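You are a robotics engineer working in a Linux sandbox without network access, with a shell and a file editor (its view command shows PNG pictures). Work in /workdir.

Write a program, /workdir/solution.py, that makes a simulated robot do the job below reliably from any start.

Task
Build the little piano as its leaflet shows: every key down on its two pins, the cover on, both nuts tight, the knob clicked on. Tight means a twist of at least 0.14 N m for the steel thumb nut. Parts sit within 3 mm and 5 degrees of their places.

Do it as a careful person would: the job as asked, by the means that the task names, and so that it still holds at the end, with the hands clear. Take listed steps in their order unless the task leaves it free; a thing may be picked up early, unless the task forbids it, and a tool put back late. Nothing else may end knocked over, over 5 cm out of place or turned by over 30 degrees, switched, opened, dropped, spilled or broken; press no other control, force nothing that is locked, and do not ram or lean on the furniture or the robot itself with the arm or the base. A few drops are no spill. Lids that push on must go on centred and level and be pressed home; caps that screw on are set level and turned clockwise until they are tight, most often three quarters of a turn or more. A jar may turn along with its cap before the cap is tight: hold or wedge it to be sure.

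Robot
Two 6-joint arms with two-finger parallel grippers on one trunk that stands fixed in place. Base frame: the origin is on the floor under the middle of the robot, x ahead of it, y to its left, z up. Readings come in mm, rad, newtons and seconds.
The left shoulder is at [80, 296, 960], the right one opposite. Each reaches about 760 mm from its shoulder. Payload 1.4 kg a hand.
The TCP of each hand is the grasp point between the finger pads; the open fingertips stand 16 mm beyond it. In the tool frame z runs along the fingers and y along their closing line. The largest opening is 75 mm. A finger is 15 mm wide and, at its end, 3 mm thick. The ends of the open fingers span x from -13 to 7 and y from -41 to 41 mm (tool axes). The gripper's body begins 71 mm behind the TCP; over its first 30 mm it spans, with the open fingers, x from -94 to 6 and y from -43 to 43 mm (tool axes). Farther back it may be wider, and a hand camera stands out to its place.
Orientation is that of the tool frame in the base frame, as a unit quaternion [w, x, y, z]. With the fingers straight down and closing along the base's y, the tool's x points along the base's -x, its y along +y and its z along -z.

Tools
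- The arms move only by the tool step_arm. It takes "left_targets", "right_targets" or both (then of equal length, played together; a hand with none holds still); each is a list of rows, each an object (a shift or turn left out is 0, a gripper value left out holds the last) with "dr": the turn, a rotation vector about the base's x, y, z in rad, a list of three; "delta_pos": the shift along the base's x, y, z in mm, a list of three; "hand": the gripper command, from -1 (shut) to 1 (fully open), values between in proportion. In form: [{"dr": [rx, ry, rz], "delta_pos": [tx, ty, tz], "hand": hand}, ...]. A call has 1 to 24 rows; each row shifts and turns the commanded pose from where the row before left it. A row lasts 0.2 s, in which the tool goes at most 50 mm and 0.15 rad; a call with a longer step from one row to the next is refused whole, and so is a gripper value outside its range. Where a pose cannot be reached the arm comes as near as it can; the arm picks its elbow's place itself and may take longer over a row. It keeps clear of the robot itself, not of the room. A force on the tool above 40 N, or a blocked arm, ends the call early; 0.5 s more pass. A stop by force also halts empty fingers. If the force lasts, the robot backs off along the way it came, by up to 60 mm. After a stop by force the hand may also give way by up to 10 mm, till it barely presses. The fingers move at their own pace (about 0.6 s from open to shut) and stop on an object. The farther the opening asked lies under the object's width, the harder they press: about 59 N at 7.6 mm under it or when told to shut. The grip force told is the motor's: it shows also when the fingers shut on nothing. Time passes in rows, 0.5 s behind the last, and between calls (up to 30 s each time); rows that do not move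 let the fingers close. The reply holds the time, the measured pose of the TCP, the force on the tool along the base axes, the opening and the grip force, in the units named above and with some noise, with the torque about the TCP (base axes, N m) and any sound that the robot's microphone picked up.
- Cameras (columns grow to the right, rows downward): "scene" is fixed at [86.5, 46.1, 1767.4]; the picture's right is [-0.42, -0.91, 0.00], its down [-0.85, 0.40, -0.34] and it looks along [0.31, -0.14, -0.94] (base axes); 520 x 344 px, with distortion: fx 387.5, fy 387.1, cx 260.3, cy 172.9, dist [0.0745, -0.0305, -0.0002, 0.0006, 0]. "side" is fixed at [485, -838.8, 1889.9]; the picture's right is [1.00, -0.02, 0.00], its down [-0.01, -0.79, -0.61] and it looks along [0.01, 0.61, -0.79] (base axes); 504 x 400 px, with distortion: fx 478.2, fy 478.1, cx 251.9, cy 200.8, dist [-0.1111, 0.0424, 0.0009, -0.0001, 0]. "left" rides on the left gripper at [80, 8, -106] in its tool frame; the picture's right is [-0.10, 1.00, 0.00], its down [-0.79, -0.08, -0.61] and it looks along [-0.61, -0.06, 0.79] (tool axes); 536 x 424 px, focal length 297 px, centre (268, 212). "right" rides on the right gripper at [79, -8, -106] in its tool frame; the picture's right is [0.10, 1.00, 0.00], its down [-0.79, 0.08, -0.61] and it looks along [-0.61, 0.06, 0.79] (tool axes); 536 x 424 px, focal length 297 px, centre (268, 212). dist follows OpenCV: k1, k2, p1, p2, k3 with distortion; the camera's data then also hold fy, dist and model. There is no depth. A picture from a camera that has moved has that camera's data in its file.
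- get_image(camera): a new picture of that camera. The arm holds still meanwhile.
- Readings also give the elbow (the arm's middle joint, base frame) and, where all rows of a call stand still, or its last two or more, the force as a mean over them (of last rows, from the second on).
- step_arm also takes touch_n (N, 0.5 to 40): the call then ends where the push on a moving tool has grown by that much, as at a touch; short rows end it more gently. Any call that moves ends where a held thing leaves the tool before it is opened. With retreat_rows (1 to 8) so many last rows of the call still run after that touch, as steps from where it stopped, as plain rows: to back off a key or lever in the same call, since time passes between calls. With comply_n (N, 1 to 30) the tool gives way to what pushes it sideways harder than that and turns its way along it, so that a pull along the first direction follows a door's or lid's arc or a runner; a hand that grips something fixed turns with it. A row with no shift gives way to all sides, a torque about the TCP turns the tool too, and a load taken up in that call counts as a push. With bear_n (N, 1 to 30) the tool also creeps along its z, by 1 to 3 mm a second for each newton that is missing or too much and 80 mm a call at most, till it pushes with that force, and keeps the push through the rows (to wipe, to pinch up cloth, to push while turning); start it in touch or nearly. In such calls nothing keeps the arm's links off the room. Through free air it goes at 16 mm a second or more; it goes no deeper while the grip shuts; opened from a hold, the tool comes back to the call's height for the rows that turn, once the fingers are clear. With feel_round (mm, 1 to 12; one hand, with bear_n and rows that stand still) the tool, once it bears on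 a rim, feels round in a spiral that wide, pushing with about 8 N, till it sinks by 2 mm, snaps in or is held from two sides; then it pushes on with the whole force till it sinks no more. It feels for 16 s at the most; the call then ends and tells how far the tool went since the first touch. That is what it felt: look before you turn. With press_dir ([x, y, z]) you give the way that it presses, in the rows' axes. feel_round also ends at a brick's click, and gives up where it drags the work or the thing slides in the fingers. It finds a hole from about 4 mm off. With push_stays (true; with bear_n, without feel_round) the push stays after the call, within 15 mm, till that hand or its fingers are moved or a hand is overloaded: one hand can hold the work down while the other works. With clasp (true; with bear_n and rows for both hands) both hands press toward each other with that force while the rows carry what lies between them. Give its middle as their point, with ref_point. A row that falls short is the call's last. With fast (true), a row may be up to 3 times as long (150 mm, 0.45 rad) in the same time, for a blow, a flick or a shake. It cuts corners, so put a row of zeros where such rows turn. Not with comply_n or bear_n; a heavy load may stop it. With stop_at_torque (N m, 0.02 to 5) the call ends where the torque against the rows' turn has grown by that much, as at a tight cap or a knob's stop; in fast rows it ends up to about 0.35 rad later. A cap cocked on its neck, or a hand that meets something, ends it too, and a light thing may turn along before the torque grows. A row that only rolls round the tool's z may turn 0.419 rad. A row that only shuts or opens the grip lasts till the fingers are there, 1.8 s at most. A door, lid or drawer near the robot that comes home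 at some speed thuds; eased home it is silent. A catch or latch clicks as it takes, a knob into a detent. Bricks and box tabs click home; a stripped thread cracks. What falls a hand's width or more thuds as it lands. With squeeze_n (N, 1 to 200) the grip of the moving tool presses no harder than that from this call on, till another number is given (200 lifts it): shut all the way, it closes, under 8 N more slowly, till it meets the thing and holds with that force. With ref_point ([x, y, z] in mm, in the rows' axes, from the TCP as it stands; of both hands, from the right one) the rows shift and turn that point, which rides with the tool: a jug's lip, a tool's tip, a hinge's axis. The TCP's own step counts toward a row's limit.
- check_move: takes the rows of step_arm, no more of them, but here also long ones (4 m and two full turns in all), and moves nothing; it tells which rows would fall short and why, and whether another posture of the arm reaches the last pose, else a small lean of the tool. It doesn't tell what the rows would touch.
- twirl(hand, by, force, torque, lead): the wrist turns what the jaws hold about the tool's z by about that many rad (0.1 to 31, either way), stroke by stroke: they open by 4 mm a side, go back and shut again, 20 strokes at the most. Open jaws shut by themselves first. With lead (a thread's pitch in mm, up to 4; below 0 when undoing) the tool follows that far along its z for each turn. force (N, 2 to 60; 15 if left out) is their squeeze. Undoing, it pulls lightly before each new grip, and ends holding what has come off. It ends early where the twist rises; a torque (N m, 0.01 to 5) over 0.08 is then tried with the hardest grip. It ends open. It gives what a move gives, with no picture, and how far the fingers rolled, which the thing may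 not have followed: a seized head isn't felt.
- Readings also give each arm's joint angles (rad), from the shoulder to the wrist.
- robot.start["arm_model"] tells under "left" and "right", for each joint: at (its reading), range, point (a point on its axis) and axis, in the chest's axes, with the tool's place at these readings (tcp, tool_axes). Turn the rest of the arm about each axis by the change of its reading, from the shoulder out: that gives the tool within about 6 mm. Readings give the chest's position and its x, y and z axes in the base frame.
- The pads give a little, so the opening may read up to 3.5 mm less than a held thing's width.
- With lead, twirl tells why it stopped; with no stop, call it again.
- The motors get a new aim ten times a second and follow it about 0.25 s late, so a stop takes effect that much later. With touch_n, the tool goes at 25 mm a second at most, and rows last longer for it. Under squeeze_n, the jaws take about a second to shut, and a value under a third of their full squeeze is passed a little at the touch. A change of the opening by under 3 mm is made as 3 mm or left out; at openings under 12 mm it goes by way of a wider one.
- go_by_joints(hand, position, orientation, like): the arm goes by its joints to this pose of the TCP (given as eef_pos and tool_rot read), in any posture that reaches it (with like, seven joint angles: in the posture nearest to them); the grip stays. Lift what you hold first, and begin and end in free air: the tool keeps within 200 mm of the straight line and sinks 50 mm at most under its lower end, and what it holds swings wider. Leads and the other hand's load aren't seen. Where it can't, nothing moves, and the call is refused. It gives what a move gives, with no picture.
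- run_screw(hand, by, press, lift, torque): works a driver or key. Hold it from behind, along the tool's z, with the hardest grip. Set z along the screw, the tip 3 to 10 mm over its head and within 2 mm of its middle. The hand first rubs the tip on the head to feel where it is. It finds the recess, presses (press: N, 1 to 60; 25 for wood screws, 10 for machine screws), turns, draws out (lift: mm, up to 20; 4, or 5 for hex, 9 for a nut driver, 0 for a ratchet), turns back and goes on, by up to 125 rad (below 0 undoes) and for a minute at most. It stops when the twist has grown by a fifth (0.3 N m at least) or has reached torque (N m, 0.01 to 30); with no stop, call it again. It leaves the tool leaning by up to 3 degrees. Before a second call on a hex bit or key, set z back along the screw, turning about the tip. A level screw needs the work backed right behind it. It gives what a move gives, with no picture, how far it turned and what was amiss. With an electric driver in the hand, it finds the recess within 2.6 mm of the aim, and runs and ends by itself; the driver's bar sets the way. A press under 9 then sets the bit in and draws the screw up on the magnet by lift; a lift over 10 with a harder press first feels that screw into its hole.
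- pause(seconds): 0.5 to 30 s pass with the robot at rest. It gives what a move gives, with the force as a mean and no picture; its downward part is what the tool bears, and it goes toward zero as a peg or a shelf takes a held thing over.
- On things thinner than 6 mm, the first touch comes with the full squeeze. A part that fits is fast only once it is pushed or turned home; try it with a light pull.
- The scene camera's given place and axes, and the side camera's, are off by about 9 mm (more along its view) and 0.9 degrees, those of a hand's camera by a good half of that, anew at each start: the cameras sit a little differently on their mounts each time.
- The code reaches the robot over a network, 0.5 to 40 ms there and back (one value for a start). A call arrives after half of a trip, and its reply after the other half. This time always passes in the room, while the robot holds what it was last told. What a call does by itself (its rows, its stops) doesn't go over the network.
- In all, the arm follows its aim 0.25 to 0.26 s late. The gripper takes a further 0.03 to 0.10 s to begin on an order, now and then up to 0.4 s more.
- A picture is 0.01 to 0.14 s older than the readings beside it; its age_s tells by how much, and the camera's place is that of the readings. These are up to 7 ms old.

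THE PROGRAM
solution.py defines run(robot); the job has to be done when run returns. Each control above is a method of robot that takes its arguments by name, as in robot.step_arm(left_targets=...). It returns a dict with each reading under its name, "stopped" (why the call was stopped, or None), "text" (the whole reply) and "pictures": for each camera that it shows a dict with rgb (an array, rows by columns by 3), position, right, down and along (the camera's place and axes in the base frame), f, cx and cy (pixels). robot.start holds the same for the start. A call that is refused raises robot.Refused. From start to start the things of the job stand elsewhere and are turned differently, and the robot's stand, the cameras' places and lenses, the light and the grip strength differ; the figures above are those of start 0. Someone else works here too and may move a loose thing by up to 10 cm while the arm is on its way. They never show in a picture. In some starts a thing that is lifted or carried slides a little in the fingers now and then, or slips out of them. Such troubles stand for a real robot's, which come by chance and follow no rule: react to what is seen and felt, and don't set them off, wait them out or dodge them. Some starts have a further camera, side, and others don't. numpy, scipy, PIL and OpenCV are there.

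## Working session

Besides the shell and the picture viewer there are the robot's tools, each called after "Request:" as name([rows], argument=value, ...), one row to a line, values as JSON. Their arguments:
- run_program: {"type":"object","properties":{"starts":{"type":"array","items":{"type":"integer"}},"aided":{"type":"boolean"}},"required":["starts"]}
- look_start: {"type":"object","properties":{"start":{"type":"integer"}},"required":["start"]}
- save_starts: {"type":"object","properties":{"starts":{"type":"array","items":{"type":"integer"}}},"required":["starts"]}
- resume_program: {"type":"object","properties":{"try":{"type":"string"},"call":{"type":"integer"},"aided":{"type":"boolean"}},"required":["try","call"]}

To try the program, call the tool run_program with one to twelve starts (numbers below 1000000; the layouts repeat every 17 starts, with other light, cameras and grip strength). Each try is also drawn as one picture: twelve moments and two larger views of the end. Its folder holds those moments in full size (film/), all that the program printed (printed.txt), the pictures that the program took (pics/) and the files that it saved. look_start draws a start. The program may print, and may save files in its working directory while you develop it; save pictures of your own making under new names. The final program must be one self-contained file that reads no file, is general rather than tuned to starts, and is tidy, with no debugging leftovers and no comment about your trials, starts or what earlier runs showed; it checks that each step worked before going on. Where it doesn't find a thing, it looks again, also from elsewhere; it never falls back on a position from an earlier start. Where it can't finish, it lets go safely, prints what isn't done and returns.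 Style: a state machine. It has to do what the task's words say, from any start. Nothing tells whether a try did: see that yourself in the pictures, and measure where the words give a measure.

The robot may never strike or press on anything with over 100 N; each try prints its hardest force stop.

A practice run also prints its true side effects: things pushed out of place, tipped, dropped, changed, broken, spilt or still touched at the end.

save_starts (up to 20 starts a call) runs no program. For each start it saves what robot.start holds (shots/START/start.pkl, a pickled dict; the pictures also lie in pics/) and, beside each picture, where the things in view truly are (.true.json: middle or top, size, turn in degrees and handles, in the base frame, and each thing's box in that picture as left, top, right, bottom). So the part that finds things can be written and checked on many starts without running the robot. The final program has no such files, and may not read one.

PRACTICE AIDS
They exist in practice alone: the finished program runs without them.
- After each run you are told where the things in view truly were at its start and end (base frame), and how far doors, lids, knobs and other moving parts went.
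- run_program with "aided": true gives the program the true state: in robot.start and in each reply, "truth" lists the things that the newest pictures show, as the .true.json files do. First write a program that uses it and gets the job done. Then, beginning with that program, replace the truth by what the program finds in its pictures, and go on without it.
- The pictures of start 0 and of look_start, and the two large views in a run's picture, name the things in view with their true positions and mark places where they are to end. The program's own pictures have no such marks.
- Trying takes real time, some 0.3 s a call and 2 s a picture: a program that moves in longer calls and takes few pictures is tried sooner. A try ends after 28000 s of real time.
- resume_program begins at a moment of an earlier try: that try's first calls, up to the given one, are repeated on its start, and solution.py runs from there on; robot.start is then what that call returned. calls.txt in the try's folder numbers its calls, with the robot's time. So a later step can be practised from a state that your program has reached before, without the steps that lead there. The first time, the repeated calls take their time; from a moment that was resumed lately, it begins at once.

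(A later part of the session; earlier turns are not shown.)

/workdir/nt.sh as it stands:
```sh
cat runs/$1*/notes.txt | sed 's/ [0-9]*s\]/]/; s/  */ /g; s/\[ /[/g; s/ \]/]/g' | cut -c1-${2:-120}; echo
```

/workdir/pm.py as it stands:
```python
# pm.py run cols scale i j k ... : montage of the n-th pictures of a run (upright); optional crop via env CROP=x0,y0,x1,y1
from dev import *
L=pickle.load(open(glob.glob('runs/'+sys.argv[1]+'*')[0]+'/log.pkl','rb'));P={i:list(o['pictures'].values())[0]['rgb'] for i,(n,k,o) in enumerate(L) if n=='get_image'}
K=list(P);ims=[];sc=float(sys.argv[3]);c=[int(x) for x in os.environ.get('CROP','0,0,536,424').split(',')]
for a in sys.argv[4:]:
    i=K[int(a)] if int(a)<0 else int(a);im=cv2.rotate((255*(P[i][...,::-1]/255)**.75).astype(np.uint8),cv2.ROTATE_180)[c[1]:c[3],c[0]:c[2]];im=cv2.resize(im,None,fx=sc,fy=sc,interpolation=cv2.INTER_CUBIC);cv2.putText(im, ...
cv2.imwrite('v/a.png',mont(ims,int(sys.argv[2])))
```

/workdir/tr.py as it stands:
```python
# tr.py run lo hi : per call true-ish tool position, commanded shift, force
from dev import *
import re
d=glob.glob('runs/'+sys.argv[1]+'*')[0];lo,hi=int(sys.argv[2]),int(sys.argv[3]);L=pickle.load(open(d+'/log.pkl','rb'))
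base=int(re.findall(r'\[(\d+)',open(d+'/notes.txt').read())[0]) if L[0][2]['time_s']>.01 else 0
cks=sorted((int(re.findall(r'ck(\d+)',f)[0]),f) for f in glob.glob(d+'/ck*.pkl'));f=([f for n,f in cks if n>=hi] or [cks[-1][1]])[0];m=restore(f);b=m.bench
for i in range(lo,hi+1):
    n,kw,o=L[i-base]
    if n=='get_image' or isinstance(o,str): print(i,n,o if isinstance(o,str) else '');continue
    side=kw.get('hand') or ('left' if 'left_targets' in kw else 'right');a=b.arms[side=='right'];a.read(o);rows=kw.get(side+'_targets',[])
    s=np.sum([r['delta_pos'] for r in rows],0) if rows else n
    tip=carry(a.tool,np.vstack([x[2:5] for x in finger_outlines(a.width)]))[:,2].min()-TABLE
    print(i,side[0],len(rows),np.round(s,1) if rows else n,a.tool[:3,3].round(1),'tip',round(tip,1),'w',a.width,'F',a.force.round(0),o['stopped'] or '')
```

View /workdir/v/a.png

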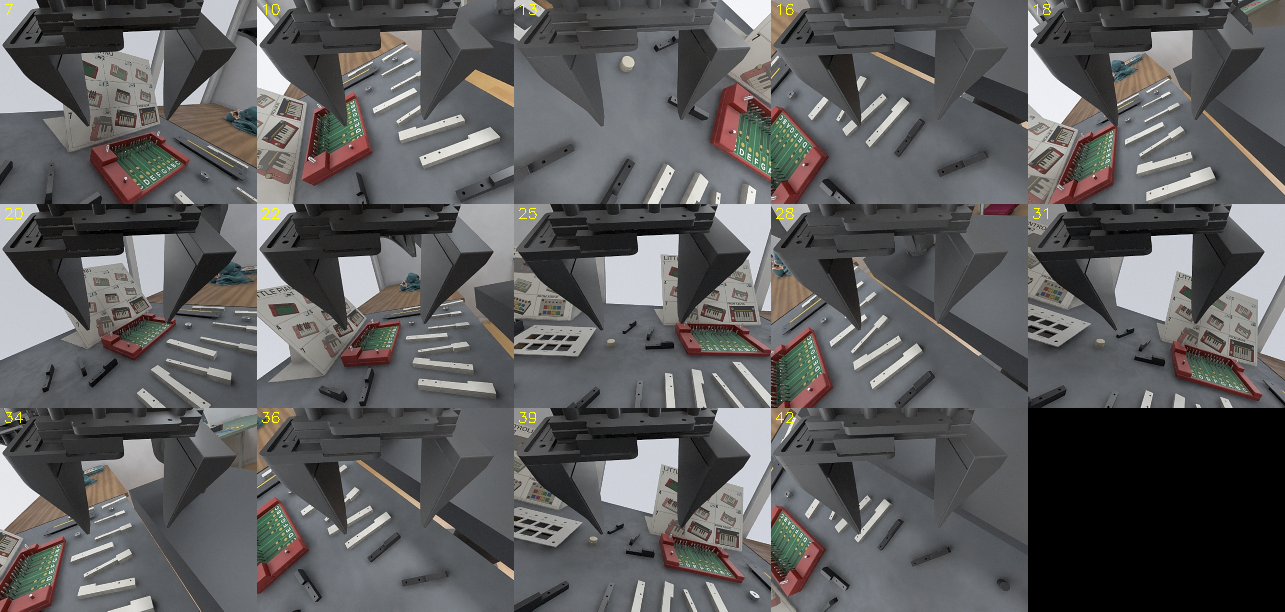

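```bash
cd /workdir && python tr.py 018_start11 176 187 | cut -c1-100; bash nt.sh 018_start13 100| grep -E "FETCH|pulled|FERRY|MOUNT|height|measure|TROUBLE" | tail -14; python pm.py 018_start11 3 0.8 165 188 191 231 257 260
```

```text
176 l 2 [-0.   0.  -8.1] [698.   20.5 762.3] tip 12.1 w 0.0 F [-1.  0.  2.] 
177 l 8 [-17.5   6.2   0. ] [683.4  25.4 762.6] tip 12.5 w 0.0 F [ 2. -0.  1.] 
178 l 2 [-0.   0.  -2.3] [683.4  25.5 762.4] tip 12.4 w 0.0 F [ 2. -1.  0.] 
179 l 7 [-17.2   5.9  -0.1] [666.1  31.6 762.4] tip 12.4 w 0.0 F [ 2. -0.  0.] 
180 l 2 [-0.   0.  -0.5] [666.2  31.6 762.3] tip 12.3 w 0.0 F [ 2. -1.  0.] 
181 l 8 [-17.1   5.9  -0.2] [650.1  37.1 762.5] tip 12.6 w 0.0 F [2. 0. 0.] 
182 l 2 [-0.   0.  -0.1] [650.1  37.2 762.4] tip 12.5 w 0.0 F [ 1. -2. -1.] 
183 l 7 [-17.1   6.   -0.2] [626.   45.7 750.1] tip -0.2 w 0.0 F [ 0. -0.  0.] 
184 l 2 [-0.   0.  -8.1] [626.2  45.5 749.6] tip -0.6 w 0.0 F [-2. -0.  1.] 
185 l 4 [-6.3  2.3 -0.1] [623.6  46.5 749.5] tip -0.6 w 0.0 F [ 1. -1. -0.] 
186 l 2 [ 5.5 -4.6  6.1] [623.4  46.5 749.5] tip -0.5 w 0.0 F [-1.  0.  1.] 
187 l 9 [-0.5 -0.3 40.1] [623.5  46.2 784.8] tip 34.7 w 0.0 F [ 2. -0. -2.] 
[101] FERRY black key [397. 176.] 145 L at [-0. -36. 20.] yaw -90 tilt 12 [332. 321.]
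[139] FERRY black key [423. 256.] -47 L at [0. -40. 20.] yaw 90 tilt 12 [390. -52.]
[180] FERRY knob [467. 221.] 0 L at [0. 0. 17.] yaw 69 tilt 0 [253. 173.]
[242] FERRY cover [722. 9.] 128 L at [101. 0. 20.] yaw 180 tilt 45 [627. 40.]
[275] MOUNT cover [627. 40.] 131 L at [15. 0. 20.] yaw 180 tilt 35 
[319] height [-0.7 -1. 8.9 -0. 0.4 -0.1] [0.6 -1.1 -8.]
[323] measure [-0.5 -1.1 0. 0.4 0.2 -0.1]
[324] FERRY nut [663. 85.] 0 L at [-6. 2. 18.] yaw -20 tilt 45 [465. 12.]
[327] TROUBLE FERRY 14 the nut is not where it was
[328] FERRY nut [700. -93.] 0 R at [-6. -2. 18.] yaw 18 tilt 45 [470. 18.]
[347] TROUBLE FERRY 14 the nut is not seen in the fingers
```

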